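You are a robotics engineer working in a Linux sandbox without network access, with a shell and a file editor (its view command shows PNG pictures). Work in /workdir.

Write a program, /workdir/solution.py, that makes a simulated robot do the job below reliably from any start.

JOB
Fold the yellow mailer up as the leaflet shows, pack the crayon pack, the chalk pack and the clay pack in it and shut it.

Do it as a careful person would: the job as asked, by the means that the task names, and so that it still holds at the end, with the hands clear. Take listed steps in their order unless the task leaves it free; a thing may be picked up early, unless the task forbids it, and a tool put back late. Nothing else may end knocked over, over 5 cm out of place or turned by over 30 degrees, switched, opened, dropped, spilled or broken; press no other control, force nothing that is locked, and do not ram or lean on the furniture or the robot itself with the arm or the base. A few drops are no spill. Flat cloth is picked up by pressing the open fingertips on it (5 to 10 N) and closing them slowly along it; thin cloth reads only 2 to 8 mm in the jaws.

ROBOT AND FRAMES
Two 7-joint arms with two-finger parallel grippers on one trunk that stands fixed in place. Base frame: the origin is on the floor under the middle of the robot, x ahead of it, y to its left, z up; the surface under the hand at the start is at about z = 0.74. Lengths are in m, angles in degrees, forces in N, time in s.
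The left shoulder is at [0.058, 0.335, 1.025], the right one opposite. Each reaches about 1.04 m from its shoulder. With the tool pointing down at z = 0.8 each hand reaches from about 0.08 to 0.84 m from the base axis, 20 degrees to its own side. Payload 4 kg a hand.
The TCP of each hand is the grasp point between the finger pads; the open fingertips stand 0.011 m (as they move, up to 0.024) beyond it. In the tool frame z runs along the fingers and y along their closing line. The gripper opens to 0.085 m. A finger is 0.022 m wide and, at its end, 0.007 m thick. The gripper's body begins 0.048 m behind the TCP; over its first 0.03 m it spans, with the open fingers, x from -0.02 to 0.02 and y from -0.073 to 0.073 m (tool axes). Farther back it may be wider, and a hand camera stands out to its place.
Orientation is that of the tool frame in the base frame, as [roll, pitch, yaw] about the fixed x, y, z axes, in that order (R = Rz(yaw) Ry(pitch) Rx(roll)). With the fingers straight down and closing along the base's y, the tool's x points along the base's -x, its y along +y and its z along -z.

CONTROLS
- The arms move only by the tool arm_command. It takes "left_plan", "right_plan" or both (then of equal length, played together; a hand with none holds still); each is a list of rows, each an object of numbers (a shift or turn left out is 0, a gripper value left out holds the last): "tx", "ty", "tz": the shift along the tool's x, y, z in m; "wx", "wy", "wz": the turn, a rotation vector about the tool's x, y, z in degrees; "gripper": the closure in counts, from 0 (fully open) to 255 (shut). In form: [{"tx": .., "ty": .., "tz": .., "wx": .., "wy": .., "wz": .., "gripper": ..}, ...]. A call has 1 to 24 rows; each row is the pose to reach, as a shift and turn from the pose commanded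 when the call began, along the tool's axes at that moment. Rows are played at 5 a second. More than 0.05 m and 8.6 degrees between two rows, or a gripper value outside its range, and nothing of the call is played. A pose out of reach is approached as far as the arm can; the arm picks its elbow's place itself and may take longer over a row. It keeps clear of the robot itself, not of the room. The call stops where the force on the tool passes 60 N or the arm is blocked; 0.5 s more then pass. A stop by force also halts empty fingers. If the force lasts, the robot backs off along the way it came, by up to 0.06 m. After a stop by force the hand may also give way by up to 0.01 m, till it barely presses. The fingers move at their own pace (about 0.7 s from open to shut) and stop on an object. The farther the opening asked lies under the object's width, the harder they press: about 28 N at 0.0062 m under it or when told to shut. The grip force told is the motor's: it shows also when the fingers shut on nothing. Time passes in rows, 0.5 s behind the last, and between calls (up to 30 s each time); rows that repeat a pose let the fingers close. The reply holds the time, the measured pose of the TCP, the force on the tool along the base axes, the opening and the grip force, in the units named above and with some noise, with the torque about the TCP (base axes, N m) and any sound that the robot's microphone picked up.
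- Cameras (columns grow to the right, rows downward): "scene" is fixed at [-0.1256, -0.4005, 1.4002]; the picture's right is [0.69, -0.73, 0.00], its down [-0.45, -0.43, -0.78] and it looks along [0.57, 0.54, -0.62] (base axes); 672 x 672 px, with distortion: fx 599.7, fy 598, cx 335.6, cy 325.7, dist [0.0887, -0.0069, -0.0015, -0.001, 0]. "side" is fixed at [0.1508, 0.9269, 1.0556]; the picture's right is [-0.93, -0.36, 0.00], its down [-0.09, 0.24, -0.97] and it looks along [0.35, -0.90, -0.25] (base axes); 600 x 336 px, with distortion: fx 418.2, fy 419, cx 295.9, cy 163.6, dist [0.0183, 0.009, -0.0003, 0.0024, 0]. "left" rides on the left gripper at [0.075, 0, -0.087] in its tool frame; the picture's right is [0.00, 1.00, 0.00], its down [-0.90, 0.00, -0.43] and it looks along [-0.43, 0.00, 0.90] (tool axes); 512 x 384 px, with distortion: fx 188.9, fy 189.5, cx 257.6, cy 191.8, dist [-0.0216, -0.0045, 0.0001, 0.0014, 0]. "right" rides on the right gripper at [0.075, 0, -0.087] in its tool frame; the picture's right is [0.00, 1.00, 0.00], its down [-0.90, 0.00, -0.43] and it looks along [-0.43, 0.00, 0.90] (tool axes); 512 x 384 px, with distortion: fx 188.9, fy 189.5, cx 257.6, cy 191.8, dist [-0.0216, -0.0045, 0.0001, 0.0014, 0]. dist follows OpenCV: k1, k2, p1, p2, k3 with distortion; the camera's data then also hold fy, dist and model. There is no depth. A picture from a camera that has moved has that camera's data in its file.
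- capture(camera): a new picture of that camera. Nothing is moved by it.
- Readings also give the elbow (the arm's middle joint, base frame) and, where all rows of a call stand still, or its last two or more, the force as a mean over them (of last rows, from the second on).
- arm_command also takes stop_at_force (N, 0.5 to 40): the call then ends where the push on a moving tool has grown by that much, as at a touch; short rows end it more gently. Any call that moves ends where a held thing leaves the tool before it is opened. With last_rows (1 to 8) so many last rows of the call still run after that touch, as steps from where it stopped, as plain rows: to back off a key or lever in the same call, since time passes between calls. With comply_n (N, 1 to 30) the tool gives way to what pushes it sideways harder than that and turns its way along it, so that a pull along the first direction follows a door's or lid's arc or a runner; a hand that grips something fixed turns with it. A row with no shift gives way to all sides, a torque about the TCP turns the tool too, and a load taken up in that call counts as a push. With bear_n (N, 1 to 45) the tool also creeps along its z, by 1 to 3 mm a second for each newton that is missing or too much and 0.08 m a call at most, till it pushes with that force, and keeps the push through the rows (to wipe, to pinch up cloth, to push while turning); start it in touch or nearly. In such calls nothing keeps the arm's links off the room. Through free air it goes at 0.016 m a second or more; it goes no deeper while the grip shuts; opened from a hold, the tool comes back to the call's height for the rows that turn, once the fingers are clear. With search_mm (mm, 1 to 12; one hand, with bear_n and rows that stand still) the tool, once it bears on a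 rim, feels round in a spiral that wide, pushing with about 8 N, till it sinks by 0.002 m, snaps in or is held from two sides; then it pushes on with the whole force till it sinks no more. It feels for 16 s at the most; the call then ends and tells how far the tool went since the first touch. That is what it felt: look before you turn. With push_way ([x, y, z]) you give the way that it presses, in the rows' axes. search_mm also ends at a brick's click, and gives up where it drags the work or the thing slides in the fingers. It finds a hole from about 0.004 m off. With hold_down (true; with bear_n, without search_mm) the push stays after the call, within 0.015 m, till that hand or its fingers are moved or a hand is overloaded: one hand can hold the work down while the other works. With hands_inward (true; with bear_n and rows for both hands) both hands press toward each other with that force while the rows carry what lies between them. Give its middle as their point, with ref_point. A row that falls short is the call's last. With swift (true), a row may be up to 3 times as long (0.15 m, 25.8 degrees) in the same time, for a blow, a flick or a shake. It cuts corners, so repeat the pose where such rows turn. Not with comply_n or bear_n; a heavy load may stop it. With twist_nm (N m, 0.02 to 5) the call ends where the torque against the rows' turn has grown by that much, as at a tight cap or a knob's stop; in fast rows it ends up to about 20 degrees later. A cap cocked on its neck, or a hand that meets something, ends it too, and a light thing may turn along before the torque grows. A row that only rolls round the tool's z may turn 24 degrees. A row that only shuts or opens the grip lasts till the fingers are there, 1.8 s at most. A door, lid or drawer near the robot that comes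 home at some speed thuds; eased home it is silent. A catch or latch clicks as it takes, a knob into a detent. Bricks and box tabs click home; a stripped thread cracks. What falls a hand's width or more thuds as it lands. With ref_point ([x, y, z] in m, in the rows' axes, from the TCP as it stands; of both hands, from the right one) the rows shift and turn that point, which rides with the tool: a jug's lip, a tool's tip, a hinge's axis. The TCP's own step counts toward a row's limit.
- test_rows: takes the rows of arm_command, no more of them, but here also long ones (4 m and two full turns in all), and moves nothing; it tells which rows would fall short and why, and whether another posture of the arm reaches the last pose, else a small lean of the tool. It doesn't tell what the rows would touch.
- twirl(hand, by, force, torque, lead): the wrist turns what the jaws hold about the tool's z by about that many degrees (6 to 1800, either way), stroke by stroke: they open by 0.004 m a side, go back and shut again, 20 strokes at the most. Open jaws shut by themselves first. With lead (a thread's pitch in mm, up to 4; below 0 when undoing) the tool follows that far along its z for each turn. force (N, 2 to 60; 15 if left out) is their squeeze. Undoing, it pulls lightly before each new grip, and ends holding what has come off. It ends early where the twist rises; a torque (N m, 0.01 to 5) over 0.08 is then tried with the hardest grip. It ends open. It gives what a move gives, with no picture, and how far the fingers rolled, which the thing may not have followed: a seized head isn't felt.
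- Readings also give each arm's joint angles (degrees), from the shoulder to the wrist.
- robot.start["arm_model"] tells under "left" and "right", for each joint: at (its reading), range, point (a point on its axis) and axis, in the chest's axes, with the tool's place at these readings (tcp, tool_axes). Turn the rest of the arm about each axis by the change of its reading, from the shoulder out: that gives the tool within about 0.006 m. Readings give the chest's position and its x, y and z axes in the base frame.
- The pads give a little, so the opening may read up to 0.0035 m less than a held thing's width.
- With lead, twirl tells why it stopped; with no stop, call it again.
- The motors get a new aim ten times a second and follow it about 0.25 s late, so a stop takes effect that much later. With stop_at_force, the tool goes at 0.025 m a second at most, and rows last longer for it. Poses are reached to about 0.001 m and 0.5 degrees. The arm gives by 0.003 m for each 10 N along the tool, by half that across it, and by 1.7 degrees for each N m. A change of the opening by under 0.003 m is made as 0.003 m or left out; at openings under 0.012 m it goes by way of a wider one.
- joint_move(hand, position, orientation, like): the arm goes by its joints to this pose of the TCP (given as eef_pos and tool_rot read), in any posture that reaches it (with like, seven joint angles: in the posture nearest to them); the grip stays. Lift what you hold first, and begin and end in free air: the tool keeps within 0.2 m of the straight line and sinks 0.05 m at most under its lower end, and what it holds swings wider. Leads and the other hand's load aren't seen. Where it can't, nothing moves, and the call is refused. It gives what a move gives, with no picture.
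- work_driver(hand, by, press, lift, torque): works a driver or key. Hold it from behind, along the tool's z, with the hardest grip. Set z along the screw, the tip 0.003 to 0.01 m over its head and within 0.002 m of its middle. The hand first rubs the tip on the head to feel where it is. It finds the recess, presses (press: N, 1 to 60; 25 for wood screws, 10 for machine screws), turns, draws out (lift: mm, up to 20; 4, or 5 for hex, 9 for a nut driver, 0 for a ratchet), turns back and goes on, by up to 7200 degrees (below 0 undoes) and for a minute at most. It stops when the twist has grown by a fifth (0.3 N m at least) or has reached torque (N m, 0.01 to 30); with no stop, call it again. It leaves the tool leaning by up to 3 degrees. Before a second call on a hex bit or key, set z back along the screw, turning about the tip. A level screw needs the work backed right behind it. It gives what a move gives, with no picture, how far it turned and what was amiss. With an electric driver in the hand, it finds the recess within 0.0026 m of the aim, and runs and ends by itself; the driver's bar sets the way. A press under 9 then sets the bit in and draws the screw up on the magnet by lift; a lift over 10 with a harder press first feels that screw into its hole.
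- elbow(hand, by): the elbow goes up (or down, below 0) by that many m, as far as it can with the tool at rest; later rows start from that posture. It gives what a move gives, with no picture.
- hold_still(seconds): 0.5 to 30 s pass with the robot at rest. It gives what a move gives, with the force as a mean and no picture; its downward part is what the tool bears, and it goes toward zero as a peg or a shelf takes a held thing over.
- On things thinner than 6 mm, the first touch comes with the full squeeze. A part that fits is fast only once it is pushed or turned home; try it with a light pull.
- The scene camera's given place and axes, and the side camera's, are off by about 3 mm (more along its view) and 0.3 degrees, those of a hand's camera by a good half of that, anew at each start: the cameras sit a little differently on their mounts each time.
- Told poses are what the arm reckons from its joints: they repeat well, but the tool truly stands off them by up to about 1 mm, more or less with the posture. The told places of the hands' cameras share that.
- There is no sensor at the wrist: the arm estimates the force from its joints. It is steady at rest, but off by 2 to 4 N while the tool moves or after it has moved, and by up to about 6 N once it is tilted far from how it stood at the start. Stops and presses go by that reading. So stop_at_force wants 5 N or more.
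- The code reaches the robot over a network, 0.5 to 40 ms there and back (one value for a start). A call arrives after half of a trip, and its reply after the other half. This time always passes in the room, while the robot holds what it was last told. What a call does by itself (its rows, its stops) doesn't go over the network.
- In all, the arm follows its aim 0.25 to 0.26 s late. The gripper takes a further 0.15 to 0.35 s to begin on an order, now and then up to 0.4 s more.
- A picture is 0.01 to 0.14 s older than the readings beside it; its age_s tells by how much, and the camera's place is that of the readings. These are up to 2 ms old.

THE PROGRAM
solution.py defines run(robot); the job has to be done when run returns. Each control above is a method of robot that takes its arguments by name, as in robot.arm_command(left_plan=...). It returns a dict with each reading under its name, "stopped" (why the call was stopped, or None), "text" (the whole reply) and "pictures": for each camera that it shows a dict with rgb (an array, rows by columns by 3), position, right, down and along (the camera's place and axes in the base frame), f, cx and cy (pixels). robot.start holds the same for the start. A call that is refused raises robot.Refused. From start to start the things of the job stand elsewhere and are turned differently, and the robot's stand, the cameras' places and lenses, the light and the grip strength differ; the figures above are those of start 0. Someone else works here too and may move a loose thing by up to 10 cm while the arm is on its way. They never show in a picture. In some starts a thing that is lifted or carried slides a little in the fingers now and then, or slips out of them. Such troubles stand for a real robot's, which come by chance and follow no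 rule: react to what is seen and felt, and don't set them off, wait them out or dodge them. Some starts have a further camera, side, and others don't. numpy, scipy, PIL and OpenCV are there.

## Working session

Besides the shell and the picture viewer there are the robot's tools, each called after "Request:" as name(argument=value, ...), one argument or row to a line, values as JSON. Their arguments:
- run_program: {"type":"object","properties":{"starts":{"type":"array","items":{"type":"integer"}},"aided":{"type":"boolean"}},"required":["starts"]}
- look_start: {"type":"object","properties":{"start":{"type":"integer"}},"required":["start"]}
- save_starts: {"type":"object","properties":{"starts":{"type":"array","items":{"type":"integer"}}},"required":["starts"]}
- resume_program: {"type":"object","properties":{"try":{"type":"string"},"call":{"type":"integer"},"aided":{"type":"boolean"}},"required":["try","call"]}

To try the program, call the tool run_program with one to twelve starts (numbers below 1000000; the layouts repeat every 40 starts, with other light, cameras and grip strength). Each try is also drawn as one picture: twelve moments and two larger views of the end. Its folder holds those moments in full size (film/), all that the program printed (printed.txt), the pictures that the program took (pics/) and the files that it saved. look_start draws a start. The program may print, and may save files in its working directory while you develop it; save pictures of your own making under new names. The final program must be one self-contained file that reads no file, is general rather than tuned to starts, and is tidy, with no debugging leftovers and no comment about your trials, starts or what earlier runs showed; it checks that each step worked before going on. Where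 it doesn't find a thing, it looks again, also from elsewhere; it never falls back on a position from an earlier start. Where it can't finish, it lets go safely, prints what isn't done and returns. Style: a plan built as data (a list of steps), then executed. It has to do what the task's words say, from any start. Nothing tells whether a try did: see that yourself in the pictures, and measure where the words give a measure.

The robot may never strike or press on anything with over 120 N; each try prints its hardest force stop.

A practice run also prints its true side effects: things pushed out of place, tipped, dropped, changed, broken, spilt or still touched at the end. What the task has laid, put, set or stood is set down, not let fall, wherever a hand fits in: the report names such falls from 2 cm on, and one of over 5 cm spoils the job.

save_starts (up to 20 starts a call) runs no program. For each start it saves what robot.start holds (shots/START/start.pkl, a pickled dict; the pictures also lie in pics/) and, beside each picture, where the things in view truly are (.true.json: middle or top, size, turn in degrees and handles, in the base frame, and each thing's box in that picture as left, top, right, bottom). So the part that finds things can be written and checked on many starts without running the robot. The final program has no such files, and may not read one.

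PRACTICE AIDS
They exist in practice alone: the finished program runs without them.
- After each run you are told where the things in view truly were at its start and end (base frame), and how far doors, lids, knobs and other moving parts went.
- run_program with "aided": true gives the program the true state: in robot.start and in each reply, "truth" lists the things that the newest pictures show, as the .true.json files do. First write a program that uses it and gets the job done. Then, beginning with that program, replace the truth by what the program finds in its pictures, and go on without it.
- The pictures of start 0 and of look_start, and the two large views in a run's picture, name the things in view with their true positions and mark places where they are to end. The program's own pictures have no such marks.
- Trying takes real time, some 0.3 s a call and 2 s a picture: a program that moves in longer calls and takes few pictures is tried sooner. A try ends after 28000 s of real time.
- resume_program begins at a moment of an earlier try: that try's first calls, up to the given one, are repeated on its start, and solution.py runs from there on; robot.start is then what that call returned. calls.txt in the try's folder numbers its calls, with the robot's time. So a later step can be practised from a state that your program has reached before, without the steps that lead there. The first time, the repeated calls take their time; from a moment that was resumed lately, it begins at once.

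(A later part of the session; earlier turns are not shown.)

```bash
cd /workdir; cat v/m.py
```

```text
CAMS=('scene','right')
def run(robot):
    b=Bot(robot); L=see(b); s=1; h='right'
    def pose(v,z,fw,w=None,u=90.0): return L.tip([u,v,z],lean(0,-fw),None if w is None else grip(w))
    def go(*way,tag='',step=0.012):
        r=b.go(h,*way,step=step); brief(b,L,h,tag); b.angles(); print(round(b.last[h+'_opening'],4),b.last[h+'_gripper_force'],*told(r))
    go(pose(-12,18,6),pose(5,24,22),pose(22,30,38),tag='leant',step=0.006)
    for z in (24,19,14,9,4): go(pose(22,z,38),tag=z,step=0.003)
    b.cap('right')
    go(*[pose(22,4,38,0)]*4,tag='shut')
    go(*[pose(22,4,38,24)]*4,tag='open'); go(pose(22,30,38),step=0.005,tag='up'); see(b)
```

```bash
cd /workdir; cat dev/lib.py
```

```text
import time, json, pickle
import numpy as np, cv2
from scipy.spatial.transform import Rotation as Rot, Slerp
from PIL import Image
np.set_printoptions(precision=4, suppress=True, linewidth=200)
A=np.array
def unit(v): v=A(v,float); return v/np.linalg.norm(v)
def rot(axis,deg): return Rot.from_rotvec(unit(axis)*np.radians(deg)).as_matrix()
def frame(z,x):
    z=unit(z); x=A(x,float); x=unit(x-z*(x@z)); return np.stack([x,np.cross(z,x),z],1)
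DOWN=np.diag([-1.,1,-1])
class Bot:
    def __init__(s,robot):
        s.r=robot; s.last=robot.start; s.cmd={}; s.T={}; s.n=0; s.shown={}
        for h in ('left','right'): s.sync(h)
        s.absorb(robot.start)
    def absorb(s,rep):
        s.last={**s.last,**rep}
        tr=rep.get('truth')
        if tr:
            for t in (tr['things'] if isinstance(tr,dict) else tr): s.T[t['name']]=t
            s.fresh=[t['name'] for t in (tr['things'] if isinstance(tr,dict) else tr)]
        return rep
    def meas(s,h): return A(s.last[h+'_eef_pos'],float),Rot.from_euler('xyz',s.last[h+'_tool_rot'],degrees=True).as_matrix()
    def force(s,h): return A(s.last[h+'_ft_force'],float)
    def sync(s,h): s.cmd[h]=s.meas(h)
    def rows(s,h,poses):
        p0,R0=s.cmd[h]; out=[]
        for p,R,g in poses:
            t=R0.T@(p-p0); w=np.degrees(Rot.from_matrix(R0.T@R).as_rotvec())
            row=dict(tx=t[0],ty=t[1],tz=t[2],wx=w[0],wy=w[1],wz=w[2]); row={k:float(v) for k,v in row.items()}
            if g is not None: row['gripper']=float(g)
            out.append(row)
        return out
    def play(s,plans,**kw):
        n=max(len(v) for v in plans.values())
        plans={h:v+[v[-1]]*(n-len(v)) for h,v in plans.items()}
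        for i in range(0,n,20):
            part={h:v[i:i+20] for h,v in plans.items()}
            rep=s.absorb(s.r.arm_command(**{h+'_plan':s.rows(h,v) for h,v in part.items()},**kw))
            for h,v in part.items(): s.cmd[h]=v[-1][:2]
            for h in part:
                if np.linalg.norm(s.meas(h)[0]-s.cmd[h][0])>0.015+0.0008*np.linalg.norm(s.force(h)) and not rep['stopped']:
                    raise RuntimeError('short '+h+' '+' | '.join(l for l in rep['text'].split('\n') if not l.startswith(('left_e','right_e','chest','left_ft','right_ft'))))
            if rep['stopped']:
                print('STOP',rep['stopped'])
                for h in part: s.sync(h)
                if 'held thing' in rep['stopped']:
                    k=i+int(rep['stopped'].split('row ')[1].split()[0])-1
                    return s.play({h:v[k:] for h,v in plans.items()},**kw)
                break
        return rep
    def dense(s,h,way,step=0.04,turn=8.):
        p0,R0=s.cmd[h]; out=[]
        for w in way:
            p,R=A(w[0],float),w[1]; g=w[2] if len(w)>2 else None
            rv=Rot.from_matrix(R0.T@R).as_rotvec()
            n=max(1,int(np.ceil(max(np.linalg.norm(p-p0)/step,np.degrees(np.linalg.norm(rv))/turn)-1e-6)))
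            for k in range(1,n+1): out.append((p0+(p-p0)*k/n,R0@Rot.from_rotvec(rv*k/n).as_matrix(),g))
            p0,R0=p,R
        return out
    def go(s,h,*way,step=0.04,turn=8.,**kw): return s.play({h:s.dense(h,way,step,turn)},**kw)
    def go2(s,L,R,step=0.04,turn=8.,**kw): return s.play({'left':s.dense('left',L,step,turn),'right':s.dense('right',R,step,turn)},**kw)
    def cap(s,c):
        return s.absorb(s.r.capture(camera=c))['pictures'][c]
    def show(s,tag,h=None):
        for k in ([h] if h else ['left','right']):
            p,R=s.meas(k); print(f"[{s.last['time']:.1f}] {tag} {k}: p",p,'err',(p-s.cmd[k][0])*1000,'F',s.force(k),'open',s.last[k+'_opening'],'q',s.last[k+'_joint angles'])
    def angles(s,tag="",skip=getattr(np,"SKIP",())):
        m=s.T['yellow mailer']
        print(f"[{s.last['time']:.1f}] {tag}",m['centre'],m['yaw'],m['tilt'],{k[14:]:t['now'] for k,t in s.T.items() if 'now' in t and k in s.fresh and abs(t['now']-s.shown.get(k,0))>1.5}); s.shown.update({k:t['now'] for k,t in s.T.items() if 'now' in t and k in s.fresh and abs(t['now']-s.shown.get(k,0))>1.5})
    def box(s):
        m=s.T['yellow mailer']; return A([m['centre'][0],m['centre'][1],0.74]),rot([0,0,1],m['yaw'])
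def support(R,d,half=(11,7)):
    """offset (mm) from the tip's middle to the tip's farthest point along d"""
    d=A(d,float); o=np.zeros(3)
    for k in (0,1):
        c=R[:,k]@d
        if abs(c)>1e-3: o+=np.sign(c)*half[k]*R[:,k]
    return o
class Loc:
    def __init__(s,o,B): s.o=o; s.B=B
    def tip(s,p,R,g=None,reach=24): return (s.o+s.B@(A(p,float)-R[:,2]*reach)/1000,s.B@R,g)
    def low(s,p,R,g=None):
        p=A(p,float); return s.tip(p-[0,0,support(R,[0,0,-1])[2]],R,g)
def lean(u=0,v=0,spin=0):
    """local tool frame: wrist leans toward +u by u deg and toward +v by v deg; spin 0: camera toward -v; spin 90: camera toward +u"""
    return rot([0,1,0],u)@rot([1,0,0],-v)@rot([0,0,1],spin)@frame([0,0,-1],[0,-1,0])
def brief(b,L,h,tag):
    p,R=b.meas(h); t=L.B.T@(p+R[:,2]*0.024-L.o)*1000
    print(f"[{b.last['time']:.1f}] {tag} {h[0]} tip",t.round(1),'err',(L.B.T@(p-b.cmd[h][0])*1000).round(1),'F',(L.B.T@b.force(h)).round(1))
def where(b):
    """box frame from the truth, refined over the pivots that are fixed to the floor"""
    m=b.T['yellow mailer']; P=[[0,0]]; Q=[m['centre'][:2]]
    K={'back wall':(0,49),'front wall':(0,-49),'right outer wall':(93.4,0),'left outer wall':(-93.4,0)}
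    for k,p in K.items():
        if 'yellow mailer '+k in b.fresh: P.append(p); Q.append(b.T['yellow mailer '+k]['pivot'][:2])
    P=A(P)/1000; Q=A(Q); B=rot([0,0,1],m['yaw'])
    c=(Q-P@B[:2,:2].T).mean(0)
    return Loc(A([c[0],c[1],0.74]),B)
def press(b,L,h,u,v,R,force=35,z0=40):
    b.go(h,L.low([u,v,z0],R,255),L.low([u,v,10],R))
    b.go(h,*[L.low([u,v,2.7-force/3.1],R)]*2,step=0.005); brief(b,L,h,'hold')
def corner(L,p,R,d,g=None):
    """pose with the tip's edge that faces d at p"""
    return L.tip(A(p,float)-11*np.sign(R[:,0]@d)*R[:,0],R,g)
def give(R,F): return R@(A([.72,.72,.31])*(R.T@A(F,float)))
def hold(b,L,h,u,v,R,force=40,z0=40,pre=(0,0)):
    """press on the card at (u,v) with a straight-down force"""
    want=A([pre[0],pre[1],-force],float); p=A([u,v,3.5])
    b.go(h,L.low([u,v,z0],R,255),L.low(p+[0,0,4],R))
    f0=L.B.T@b.force(h); off=give(R,want)
    b.go(h,L.low(p,R),L.low(p+off,R),L.low(p+off,R),step=0.008)
    miss=want+(L.B.T@b.force(h)-f0)
    if np.linalg.norm(miss)>5: off=off+give(R,miss); b.go(h,*[L.low(p+off,R)]*2)
    brief(b,L,h,'hold'); b.back=getattr(b,'back',{}); b.back[h]=[L.low(p,R),L.low(p+[0,0,8],R)]
def snap(b,tag='',**k):
    if hasattr(type(b.r),'snap'): b.r.snap(tag,**k)
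U_,V_,Z_=np.eye(3)
def nose(L,p,R,d,g=None):
    """pose with the corner of the shut fingertips that leads along d at p"""
    return L.tip(A(p,float)-support(R,d),R,g)
def tipat(b,L,h):
    p,R=b.meas(h); return L.B.T@(p+R[:,2]*0.024-L.o)*1000
def arc(hinge,out,th,r):
    t=np.radians(th); return A(hinge,float)+r*(np.cos(t)*A(out,float)+np.sin(t)*Z_)
def edge_lift(b,L,h,o,hinge,out,r,spot,Rh,N=22,to=42):
    """hand o holds the card down at spot; hand h lifts a flat flap by friction on its edge; True if the finger kept it"""
    out=A(out,float); R=lean(); half=11 if out[1] else 7; H=A(hinge,float)
    def e(th): return arc([0,0,0],out,th,1)
    def tip(p): return L.tip(p+half*out,R,255)
    def both(a,c,**k): return b.go2(*((a,c) if h=='left' else (c,a)),**k)
    p=H+r*out
    both([tip(p+8*out+60*Z_)],[L.low([*spot,60],Rh,255)])
    b.go(h,tip(p+8*out+10*Z_)); hold(b,L,o,*spot,Rh,min(48,2.1*N),z0=10); f0=L.B.T@b.force(h); held=b.cmd[o]
    brace=(held[0]+L.B@give(Rh,0.45*N*out)/1000,held[1])
    def felt(th): return (L.B.T@b.force(h)-f0)@e(th)
    down=(3+6*max(0,out[1]))*Z_
    b.go(h,tip(p+8*out-1.5*Z_),tip(p-2*Z_),step=0.006)
    p=p+give(R,-N*out)-down
    b.play({h:b.dense(h,[tip(p)],0.004),o:b.dense(o,[brace],0.004*0.45)}); b.go(h,tip(p)); brief(b,L,h,f'edge N {felt(0):.1f}')
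    th=0; kept=True
    while th<to-3 and kept:
        step=min(6 if th<16 else 12,to-th); fix=np.clip(0.6*(N-felt(th)),-4,4)
        way=[p+r*(e(t)-e(th))+give(R,-N*(e(t)-e(th))-fix*e(t)) for t in np.linspace(th,th+step,int(np.ceil(step/3))+1)[1:]]
        b.go(h,*map(tip,way)); p=way[-1]; q=tipat(b,L,h)-half*out-H; th=max(0,np.degrees(np.arctan2(q[2],q@out)))
        kept=felt(th)>N/3; print(f"   th {th:.1f} r {np.linalg.norm(q):.1f} N {felt(th):.1f} T {-felt(th+90):.1f}",{k[14:]:t['now'] for k,t in b.T.items() if abs(t.get('now',0))>0.5 and k in b.fresh})
    q=H+q
    b.play({h:b.dense(h,[tip(q)],0.006),o:b.dense(o,[held],0.003)})
    b.go(h,tip(q+8*out-3*Z_),tip(H+(r+14)*out+(q[2]-6)*Z_+8*Z_*(not kept)),tip(H+(r+14)*out+70*Z_),step=0.02); b.go(o,*b.back[o],L.low([*spot,60],Rh)); b.angles('released')
    return kept
```

```bash
cd /workdir; cat dev/s.py
```

```text
def front_wall(b,L):
    Rh=lean(-22,28); U=40; R=lean(20,-8)
    b.go2([L.low([12,2,60],Rh,255)],[L.low([U,-135,70],R,255)])
    hold(b,L,'left',12,2,Rh,40,z0=10,pre=(0,-4))
    def at(th,r,dz=0): return nose(L,arc([U,-49,1.4],-V_,th,r)+dz*Z_,R,V_-0.5*Z_)
    b.go('right',at(17,72,-13))
    b.go('right',*[at(t,r,dz) for t,r,dz in ((17,62,-13),(17,52,-13),(24,52,-14),(31,52,-15),(40,53,-16),(50,53,-16),(60,54,-15),(70,54,-13),(80,55,-11))],step=0.01); brief(b,L,'right','80'); b.angles()
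    b.go('right',*[at(t,47) for t in (90,100,110,120,130,140,148,155,160,160)]); brief(b,L,'right',160); b.angles()
    b.go('right',*[at(t,47) for t in range(150,55,-10)],at(60,70,30)); b.angles('released')
    b.go('left',*b.back['left'],L.low([12,2,90],Rh))
    b.go2([L.low([-40,120,120],lean())],[L.low([130,-90,130],lean(20,0)),L.low([160,0,130],lean(35,0))])
def back_wall(b,L):
    Rh=lean(35,0); Rv=lean(); U=55; d=A([0,-1,0])
    b.go('right',L.low([138,2,40],Rh)); hold(b,L,'right',138,2,Rh,35); b.cap('left'); b.angles(); L=where(b)
    def at(th,r,dz=0,dv=0,R=Rv): t=np.radians(th); return corner(L,[U,49+r*np.cos(t)+dv,r*np.sin(t)+dz],R,d)
    b.go('left',at(4.5,216,100),at(4.5,216,10)); b.go('left',at(4.5,214,-15),at(4.5,202,-15),*[at(t,201,-15) for t in (8,12,16,20)],step=0.008); brief(b,L,'left','20'); b.angles()
    b.go('left',*[at(t,201,-15) for t in np.arange(24,57,4)]); brief(b,L,'left','56'); b.angles(); snap(b)
    b.go('left',*[at(t,201,-15) for t in np.arange(50,25,-6)],at(22,215,-15),at(22,228,-15)); b.angles('released')
    b.go('left',at(21,215,-68,8.5),at(21,201,-68,8.5),step=0.015);
    b.go('left',*[at(t,201,-68+(t-21)*0.08,8.5) for t in np.linspace(21,85,15)[1:]]); brief(b,L,'left',85); b.angles(); snap(b)
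    b.go('left',*[at(t,138) for t in range(85,128,7)]); b.angles()
    Rb=lean(0,18); b.go('left',at(126,110),at(126,80,R=Rb),at(126,52,R=Rb),step=0.015); brief(b,L,'left','in'); b.angles(); snap(b)
    for t in (138,147,153):
        b.go('left',*[at(t,52,R=Rb)]*2,step=0.005); brief(b,L,'left',t); b.angles()
    snap(b)
    b.go('left',*[at(t,52,R=Rb) for t in range(145,119,-8)],at(110,70,R=Rb),*[at(t,105,R=Rb) for t in range(100,59,-8)],step=0.02); b.angles('released'); snap(b)
    b.go2([L.low([0,150,250],Rv),L.low([-160,-40,250],Rv)],b.back['right']+[L.low([170,0,120],Rv)])

TIP=A([(x,y,z) for x in (-11,11) for y,z in ((-7,0),(7,0),(-12,-6),(12,-6))],float)
def reach(R,d): return (TIP@R.T@d).max()
def ear(b,L,h,s,f,wall):
    """s: +1 right, f: +1 back"""
    w=arc([0,0,0],f*V_,wall,1); n=arc([0,0,0],f*V_,wall+90,1); H=A([s*90,f*49,1.4])
    leans=[(0,50,12),(35,48,2),(70,38,-12),(110,30,-16),(170,26,-18)] if f>0 else [(0,28,-15),(90,28,-5),(170,26,0)]
    def at(th,r=36,dz=0,more=0):
        t=np.radians(th); e=s*np.cos(t)*U_+np.sin(t)*n; d=-s*np.sin(t)*U_+np.cos(t)*n
        a,lu,lv=A(leans).T; R=lean(s*np.interp(th,a,lu),np.interp(th,a,lv),np.interp(th,[35,110],[12,0])*(s<0<f))
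        p=H+15*w+r*e-d*(reach(R,d)+1.4-more); p[2]=np.interp(th,[0,90,180],[16,19,16])+dz
        return L.tip(p,R,255)
    if f>0: b.go(h,at(-10,80,90,-12),at(-10,70,15,-14),at(-10,38,0,-14),step=0.04)
    else: b.go(h,at(-10,35,90,-48),at(-10,35,0,-44),at(-10,35,0,-12),step=0.04)
    snap(b,'',views=((-90+s*70,20),))
    for a,c in ((-20,60),(60,130),(130,180)):
        b.go(h,*[at(t,more=np.interp(t,[0,120,180],[0,2,4])) for t in np.arange(a+10,c+1,10)]); brief(b,L,h,c); b.angles(); snap(b,c,views=((-90+s*40,45),))
    b.go(h,*[at(t) for t in range(165,69,-15)],at(70,40,10,-4),at(70,70,90,-4)); b.angles('released')
def ears(b,L,first=0):
    T=lambda k: b.T['yellow mailer '+k]['now']
    for s,h,o in ((1,'right','left'),(-1,'left','right'))[first:]:
        Rh=lean(-s*6,-10); u=-s*28; L=where(b)
        b.go2(*[[L.low([u,-20,130],Rh,255)],[L.low([s*170,-70,130],lean(s*25,0),255)]][::s])
        hold(b,L,o,u,0,Rh,42,z0=60)
        ear(b,where(b),h,s,-1,T('front wall')); ear(b,where(b),h,s,1,T('back wall'))
        b.go(o,*b.back[o],L.low([u,-20,130],Rh))
def park(b,L): b.go2([L.low([-160,-40,250],lean(),255)],[L.low([160,-40,250],lean(),255)])
def drag(b,L,x,y,yaw,spots,force=14,R=lean()):
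    yaw0=np.degrees(np.arctan2(L.B[1,0],L.B[0,0])); o=A([x,y,0.74]); o=L.o+1.15*(o-L.o); yaw=yaw0+1.2*(yaw-yaw0)
    def both(M,z): return [[M.low([*p,z],R,255)] for p in spots]
    b.go2(*both(L,120)); b.go2(*both(L,10)); b.go2(*both(L,2.8-force*.31),step=0.006); brief(b,L,'left','drag'); brief(b,L,'right','drag')
    n=int(max(np.linalg.norm(o-L.o)/0.012,abs(yaw-yaw0)/4))+2; P=[[],[]]
    for k in range(1,n+1):
        M=Loc(L.o+(o-L.o)*k/n,rot(Z_,yaw0+(yaw-yaw0)*k/n))
        for q,w in zip(P,both(M,2.8-force*.31)): q+=w
    b.go2(*P); brief(b,M,'left','dragged'); brief(b,M,'right','dragged'); b.angles()
    b.go2(*both(M,10),step=0.008); b.go2(*both(M,120))
def see(b):
    for c in CAMS: b.cap(c)
    b.angles('see'); return where(b)
def lifts(b):
    for s,h,o in ((1,'right','left'),(-1,'left','right')):
        L=see(b); edge_lift(b,L,h,o,[s*156,0,0],s*U_,60.7,(s*132,0),lean(-s*30,0),16,48)
    L=see(b); edge_lift(b,L,'left','right',[-12,202.5,0],V_,54,(10,180),lean(38,0),24,46)
    front_lift(b)
def front_lift(b):
    L=see(b); b.go2([L.low([-100,100,120],lean())],[L.low([120,-40,120],lean())])
    for N in (26,28,30):
        if edge_lift(b,see(b),'right','left',[24,-49,0],-V_,58.5,(20,2),lean(-24,28),N,42): break
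def grip(w): return float(np.clip(255*(1-w/85.2),0,255))
def floor_hold(b,L,s,force=36):
    """the hand that is not on side s holds the floor"""
    o='left' if s>0 else 'right'; Rh=lean(-s*7,-10); u=-s*32
    b.go2(*[[L.low([u,-35,130],Rh,255)],[L.low([s*190,-50,150],lean(s*20,0),255)]][::s])
    hold(b,L,o,u,-14,Rh,force,z0=60)
    return lambda: b.go(o,*b.back[o],L.low([u,-35,130],Rh))
def walls_up(b,L,s,h):
    R=lean(s*20,0)
    b.go(h,L.tip([s*100,-120,110],R),L.tip([s*68,-115,38],R)); b.go(h,L.tip([s*68,-57,38],R),step=0.015); b.angles('front in')
    b.go(h,L.tip([s*68,-78,38],R),step=0.004); b.go(h,L.tip([s*68,-90,100],R),L.tip([s*190,-50,170],R)); b.angles('front')
    b.go(h,L.tip([s*215,60,170],R),L.tip([s*205,160,130],R),L.tip([s*122,160,98],R))
    b.go(h,L.tip([s*122,100,98],R),L.tip([s*122,55,108],R),step=0.02); b.angles('back in'); snap(b,'',views=((-20,20),))
    b.go(h,L.tip([s*122,100,104],R),step=0.008); b.go(h,L.tip([s*215,100,140],R),L.tip([s*215,0,150],R)); b.angles('back')
def side1(b,L,s,h):
    def pose(u,z,lam=32): return L.tip([s*u,0,z],lean(s*lam,0),255)
    def at(th,al,r,lam=32):
        R=lean(s*lam,0); d=arc([0,0,0],s*U_,al+90,1)
        return L.tip(arc(arc([s*93.4,0,1.4],s*U_,th,66),s*U_,al,r)-d*(reach(R,d)+1.4),R,255)
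    V=dict(views=((-90,2),),span=240,at=(s*100,0,10),hide=('front wall',))
    b.go(h,pose(240,60),pose(236,4.8))
    b.go(h,*[pose(*p) for p in ((222,4.8),(218,8),(214,14),(209,19),(200,21),(185,22))],at(2,81,19),step=0.012); brief(b,L,h,0); b.angles(); snap(b,0,**V)
    b.go(h,at(10,90,18),at(20,100,18),at(32,112,18),at(45,125,20),step=0.012); brief(b,L,h,45); b.angles(); snap(b,45,**V)
    b.go(h,at(60,140,22),at(75,155,24),at(90,172,26,26),step=0.012); brief(b,L,h,90); b.angles(); snap(b,90,**V)
    b.go(h,at(93,195,28,20),at(88,215,31,15),step=0.008); brief(b,L,h,220); b.angles(); snap(b,220,**V)
    b.go(h,pose(60,68,18),pose(72,85,25),pose(95,105),pose(140,120),step=0.015); b.angles('released'); snap(b,'rest',**V)
def side2(b,L,s,h):
    V=dict(views=((-90,2),),span=240,at=(s*100,0,10),hide=('front wall',))
    def pose(th,r,lam,w,back=0,gap=1.4):
        """the outer finger's pad edge on the outer wall, r from its crease"""
        R=lean(s*lam,0); t=np.radians(lam); p=arc([s*93.4,0,1.4],s*U_,th,r)+arc([0,0,0],s*U_,th-90,gap)
        return L.tip(p+w/2*A([-s*np.cos(t),0,np.sin(t)])-back*R[:,2],R,grip(w),-33+np.sqrt(57.5**2-(w/2-5.7)**2))
    b.go(h,pose(30,58,55,52,60)); snap(b,'in',**V); b.go(h,pose(30,56,55,52),step=0.015); brief(b,L,h,30); b.angles(); snap(b,30,**V)
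    b.go(h,pose(50,52,48,52),pose(70,50,38,52),step=0.012); brief(b,L,h,70); b.angles(); snap(b,70,**V)
    b.go(h,pose(88,46,26,48),step=0.012); brief(b,L,h,90); b.angles(); snap(b,90,**V)
    b.go(h,pose(90,34,12,38),pose(90,24,0,28),step=0.008); brief(b,L,h,'down'); b.angles(); snap(b,'down',**V)
    b.go(h,pose(90,24,0,18),pose(90,24,0,18),pose(90,24,0,18)); b.angles(); snap(b,18,**V)
    p=pose(90,24,0,9); r=b.go(h,*[(p[0],p[1],255)]*5); brief(b,L,h,'shut'); b.angles(); snap(b,'shut',**V); print(b.last[h+'_opening'],told(r))
    return pose
def pinch(b,L,s,o,force=30):
    """hand o takes both ears on side -s by their tips and draws them down"""
    R=lean(0,-10); u=-s*90
    def at(z,w=None): return L.low([u,1.5,z],R,None if w is None else grip(w))
    b.go(o,at(100,22),at(65)); b.go(o,at(17),step=0.02); r=b.go(o,*[at(17,0)]*5); b.angles('pinched'); print(b.last[o+'_opening'],*told(r))
    for z in (8,2,2.8-force*0.33): r=b.go(o,at(z),step=0.004); brief(b,L,o,z); b.angles(); print(*told(r),end='')
    snap(b,'',views=((-160,20),))
def home(b,L,s,o,v=-30):
    R=lean(-s*45,-8); V=dict(views=((-90,2),),span=300,at=(s*60,0,30),hide=('front wall',))
    def at(t,more=0):
        n=arc([0,0,0],s*U_,t-90+180,1)
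        return L.tip(arc([s*86.7,v,60.5],s*U_,t,42)-n*(reach(R,n)+1.4-more),R,255)
    b.go(o,L.tip([-s*25,v,70],lean(-s*25,-10)),L.tip([s*15,v,85],R),at(180)); snap(b,'',**V)
    for a,c,m in ((180,235,0),(235,255,0),(255,263,0),(263,270,0),(270,270,3),(270,270,7)):
        r=b.go(o,*[at(t,m) for t in np.linspace(a,c,5)[1:]],step=0.008); brief(b,L,o,c); b.angles(); print(*told(r),end='')
    snap(b,'',**V)
    b.go(o,at(250),L.tip([s*15,v,60],R),step=0.015); b.angles('pusher off')
def told(r): return [l for l in r['text'].split('\n') if not l.startswith(('left','right','chest','time','stop'))]
CAMS=('scene',)
```

Request:
resume_program(
  try="036_start34",
  call=229,
  aided=true,
)

```text
start 34: the program ran to its end; ended at 324 s after 14 calls; force stops 0; side effects: kit box left front ear is still touched; kit box left back ear is still touched; kit box right inner is still touched; picture: runs/037_start34/film.png
truly, at the start (base frame, m): yellow mailer middle [0.352, 0.158, 0.741], turned -92.0 degrees; crayon pack middle [0.34, -0.212, 0.753], turned -85.0 degrees; yellow mailer inside top [0.356, 0.158, 0.743], turned -92.0 degrees; chalk pack middle [0.42, -0.211, 0.753], turned -94.0 degrees; clay pack middle [0.5, -0.21, 0.753], turned -86.0 degrees; yellow mailer lid middle [0.507, 0.152, 0.741], turned to -0.0 degrees (shut 90.0, open 0.0); yellow mailer tuck flap middle [0.58, 0.149, 0.741], turned to -0.0 degrees (shut 90.0, open 0.0); yellow mailer left lid wing middle [0.511, 0.255, 0.741], turned to 0.0 degrees (shut 90.0, open 0.0); yellow mailer back wall middle [0.43, 0.155, 0.741], turned to -0.0 degrees (shut 90.0, open 0.0); yellow mailer right lid wing middle [0.503, 0.049, 0.741], turned to 0.0 degrees (shut 90.0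, open 0.0); yellow mailer left back ear middle [0.433, 0.266, 0.741], turned to 0.0 degrees (shut 90.0, open 0.0); art goods tray middle [0.42, -0.211, 0.747], turned -89.0 degrees; mailer leaflet middle [0.758, 0.158, 0.873], turned -86.0 degrees; yellow mailer right back ear middle [0.425, 0.044, 0.741], turned to 0.0 degrees (shut 90.0, open 0.0); green plug middle [0.527, -0.377, 0.746], turned -90.0 degrees; yellow mailer left outer wall middle [0.356, 0.281, 0.741], turned to -0.0 degrees (shut 90.0, open 0.0)
truly, at the end (base frame, m): yellow mailer middle [0.428, 0.221, 0.741], turned -94.0 degrees; crayon pack middle [0.34, -0.212, 0.753], turned -85.0 degrees; yellow mailer inside top [0.432, 0.221, 0.743], turned -94.0 degrees; chalk pack middle [0.42, -0.211, 0.753], turned -94.0 degrees; clay pack middle [0.5, -0.21, 0.753], turned -86.0 degrees; yellow mailer right wall top middle [0.422, 0.13, 0.802], turned to 67.6 degrees (shut 90.0, open 0.0); yellow mailer right inner wall middle [0.422, 0.139, 0.775], turned to 100.6 degrees (shut 90.0, open 0.0); yellow mailer right outer wall middle [0.422, 0.127, 0.771], turned to 89.1 degrees (shut 90.0, open 0.0); yellow mailer left back ear middle [0.464, 0.309, 0.771], turned to 89.6 degrees (shut 90.0, open 0.0); yellow mailer right back ear middle [0.451, 0.129, 0.771], turned to 89.3 degrees (shut 90.0, open 0.0); yellow mailer left front ear middle [0.402, 0.314, 0.773], turned to 88.2 degrees (shut 90.0, open 0.0); yellow mailer right front ear middle [0.389, 0.133, 0.773], turned to 89.2 degrees (shut 90.0, open 0.0); yellow mailer left outer wall middle [0.438, 0.344, 0.742], turned to 0.9 degrees (shut 90.0, open 0.0); yellow mailer left wall top middle [0.44, 0.376, 0.743], turned to 0.7 degrees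 (shut 90.0, open 0.0); yellow mailer right lid wing middle [0.475, 0.114, 0.848], turned to 1.4 degrees (shut 90.0, open 0.0); yellow mailer left lid wing middle [0.491, 0.32, 0.848], turned to 0.1 degrees (shut 90.0, open 0.0)
truly, parts that move: yellow mailer lid turns from 90 (shut) to 0 (open) degrees: -0 at the start, -0 to -0 on the way, -0 at the end; yellow mailer tuck flap turns from 90 (shut) to 0 (open) degrees: -0 at the start, -0 to -0 on the way, -0 at the end; yellow mailer left lid wing turns from 90 (shut) to 0 (open) degrees: 0 at the start, 0 to 0.1 on the way, 0.1 at the end; yellow mailer back wall turns from 90 (shut) to 0 (open) degrees: -0 at the start, -0 to -0 on the way, -0 at the end; yellow mailer right lid wing turns from 90 (shut) to 0 (open) degrees: 0 at the start, 0 to 1.5 on the way, 1.4 at the end; yellow mailer left back ear turns from 90 (shut) to 0 (open) degrees: 0 at the start, 0 to 90.6 on the way, 89.6 at the end; yellow mailer right back ear turns from 90 (shut) to 0 (open) degrees: 0 at the start, 0 to 89.5 on the way, 89.3 at the end; yellow mailer left outer wall turns from 90 (shut) to 0 (open) degrees: -0 at the start, -0 to 0.9 on the way, 0.9 at the end
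[311.4] see [0.427, 0.221, 0.742] -95.0 0 {'right outer wall': 90.0, 'right inner wall': 111.2, 'right front ear': 89.6, 'left back ear': 90.5, 'right wall top': 68.7, 'left front ear': 89.5, 'right back ear': 89.5, 'front wall': 79.9}
[313.2] leant r tip [89.5 22.1 30.6] err [-0.4  0.2  0.6] F [-1.2 -1.7 -0.5]
[313.2]  [0.429, 0.221, 0.741] -94.0 0 {}
0.0101 0.9
[314.2] 24 r tip [89.8 22.  25. ] err [-0.2 -0.   1. ] F [ 0.4 -0.7  2.7]
[314.2]  [0.429, 0.221, 0.741] -94.0 0 {}
0.0095 0.8
[315.1] 19 r tip [89.7 21.9 19.5] err [-0.3 -0.   0.5] F [ 0.3 -1.9  3.2]
[315.1]  [0.429, 0.221, 0.741] -94.0 0 {}
0.0095 1.0
[316.0] 14 r tip [89.9 21.6 14.4] err [-0.1 -0.4  0.4] F [-1.8 -1.1  2.6]
[316.0]  [0.429, 0.221, 0.741] -94.0 0 {}
0.0095 1.0
[317.0] 9 r tip [89.5 21.4 13.6] err [-0.5 -0.5  4.7] F [ 1.5 -3.5 10.2]
[317.0]  [0.429, 0.221, 0.741] -94.0 0 {}
0.0101 2.0
[317.9] 4 r tip [89.3 21.3 13.2] err [-0.6 -0.6  9.3] F [ 0.8 -3.7 16.3]
[317.9]  [0.429, 0.221, 0.741] -94.0 0 {'right inner wall': 108.7, 'right wall top': 70.5}
0.0101 2.1
[319.7] shut r tip [89.7 21.5 13.1] err [-0.4 -0.3  9.2] F [ 4.3 -3.6 17.4]
[319.7]  [0.429, 0.221, 0.741] -94.0 0 {}
0.0095 36.5
[322.3] open r tip [89.8 21.3 14.1] err [-0.2 -0.5 10.2] F [-0.8  0.1  3.2]
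[322.3]  [0.429, 0.221, 0.741] -94.0 0 {'right inner wall': 103.5, 'right wall top': 68.6}
0.0241 0.3
[324.0] up r tip [90.1 21.9 30. ] err [ 0.2 -0.1 -0. ] F [-1.4 -1.1  1.2]
[324.0]  [0.428, 0.221, 0.741] -94.0 0 {'right inner wall': 100.6}
0.0245 1.1
[324.0] see [0.428, 0.221, 0.741] -94.0 0 {}
```

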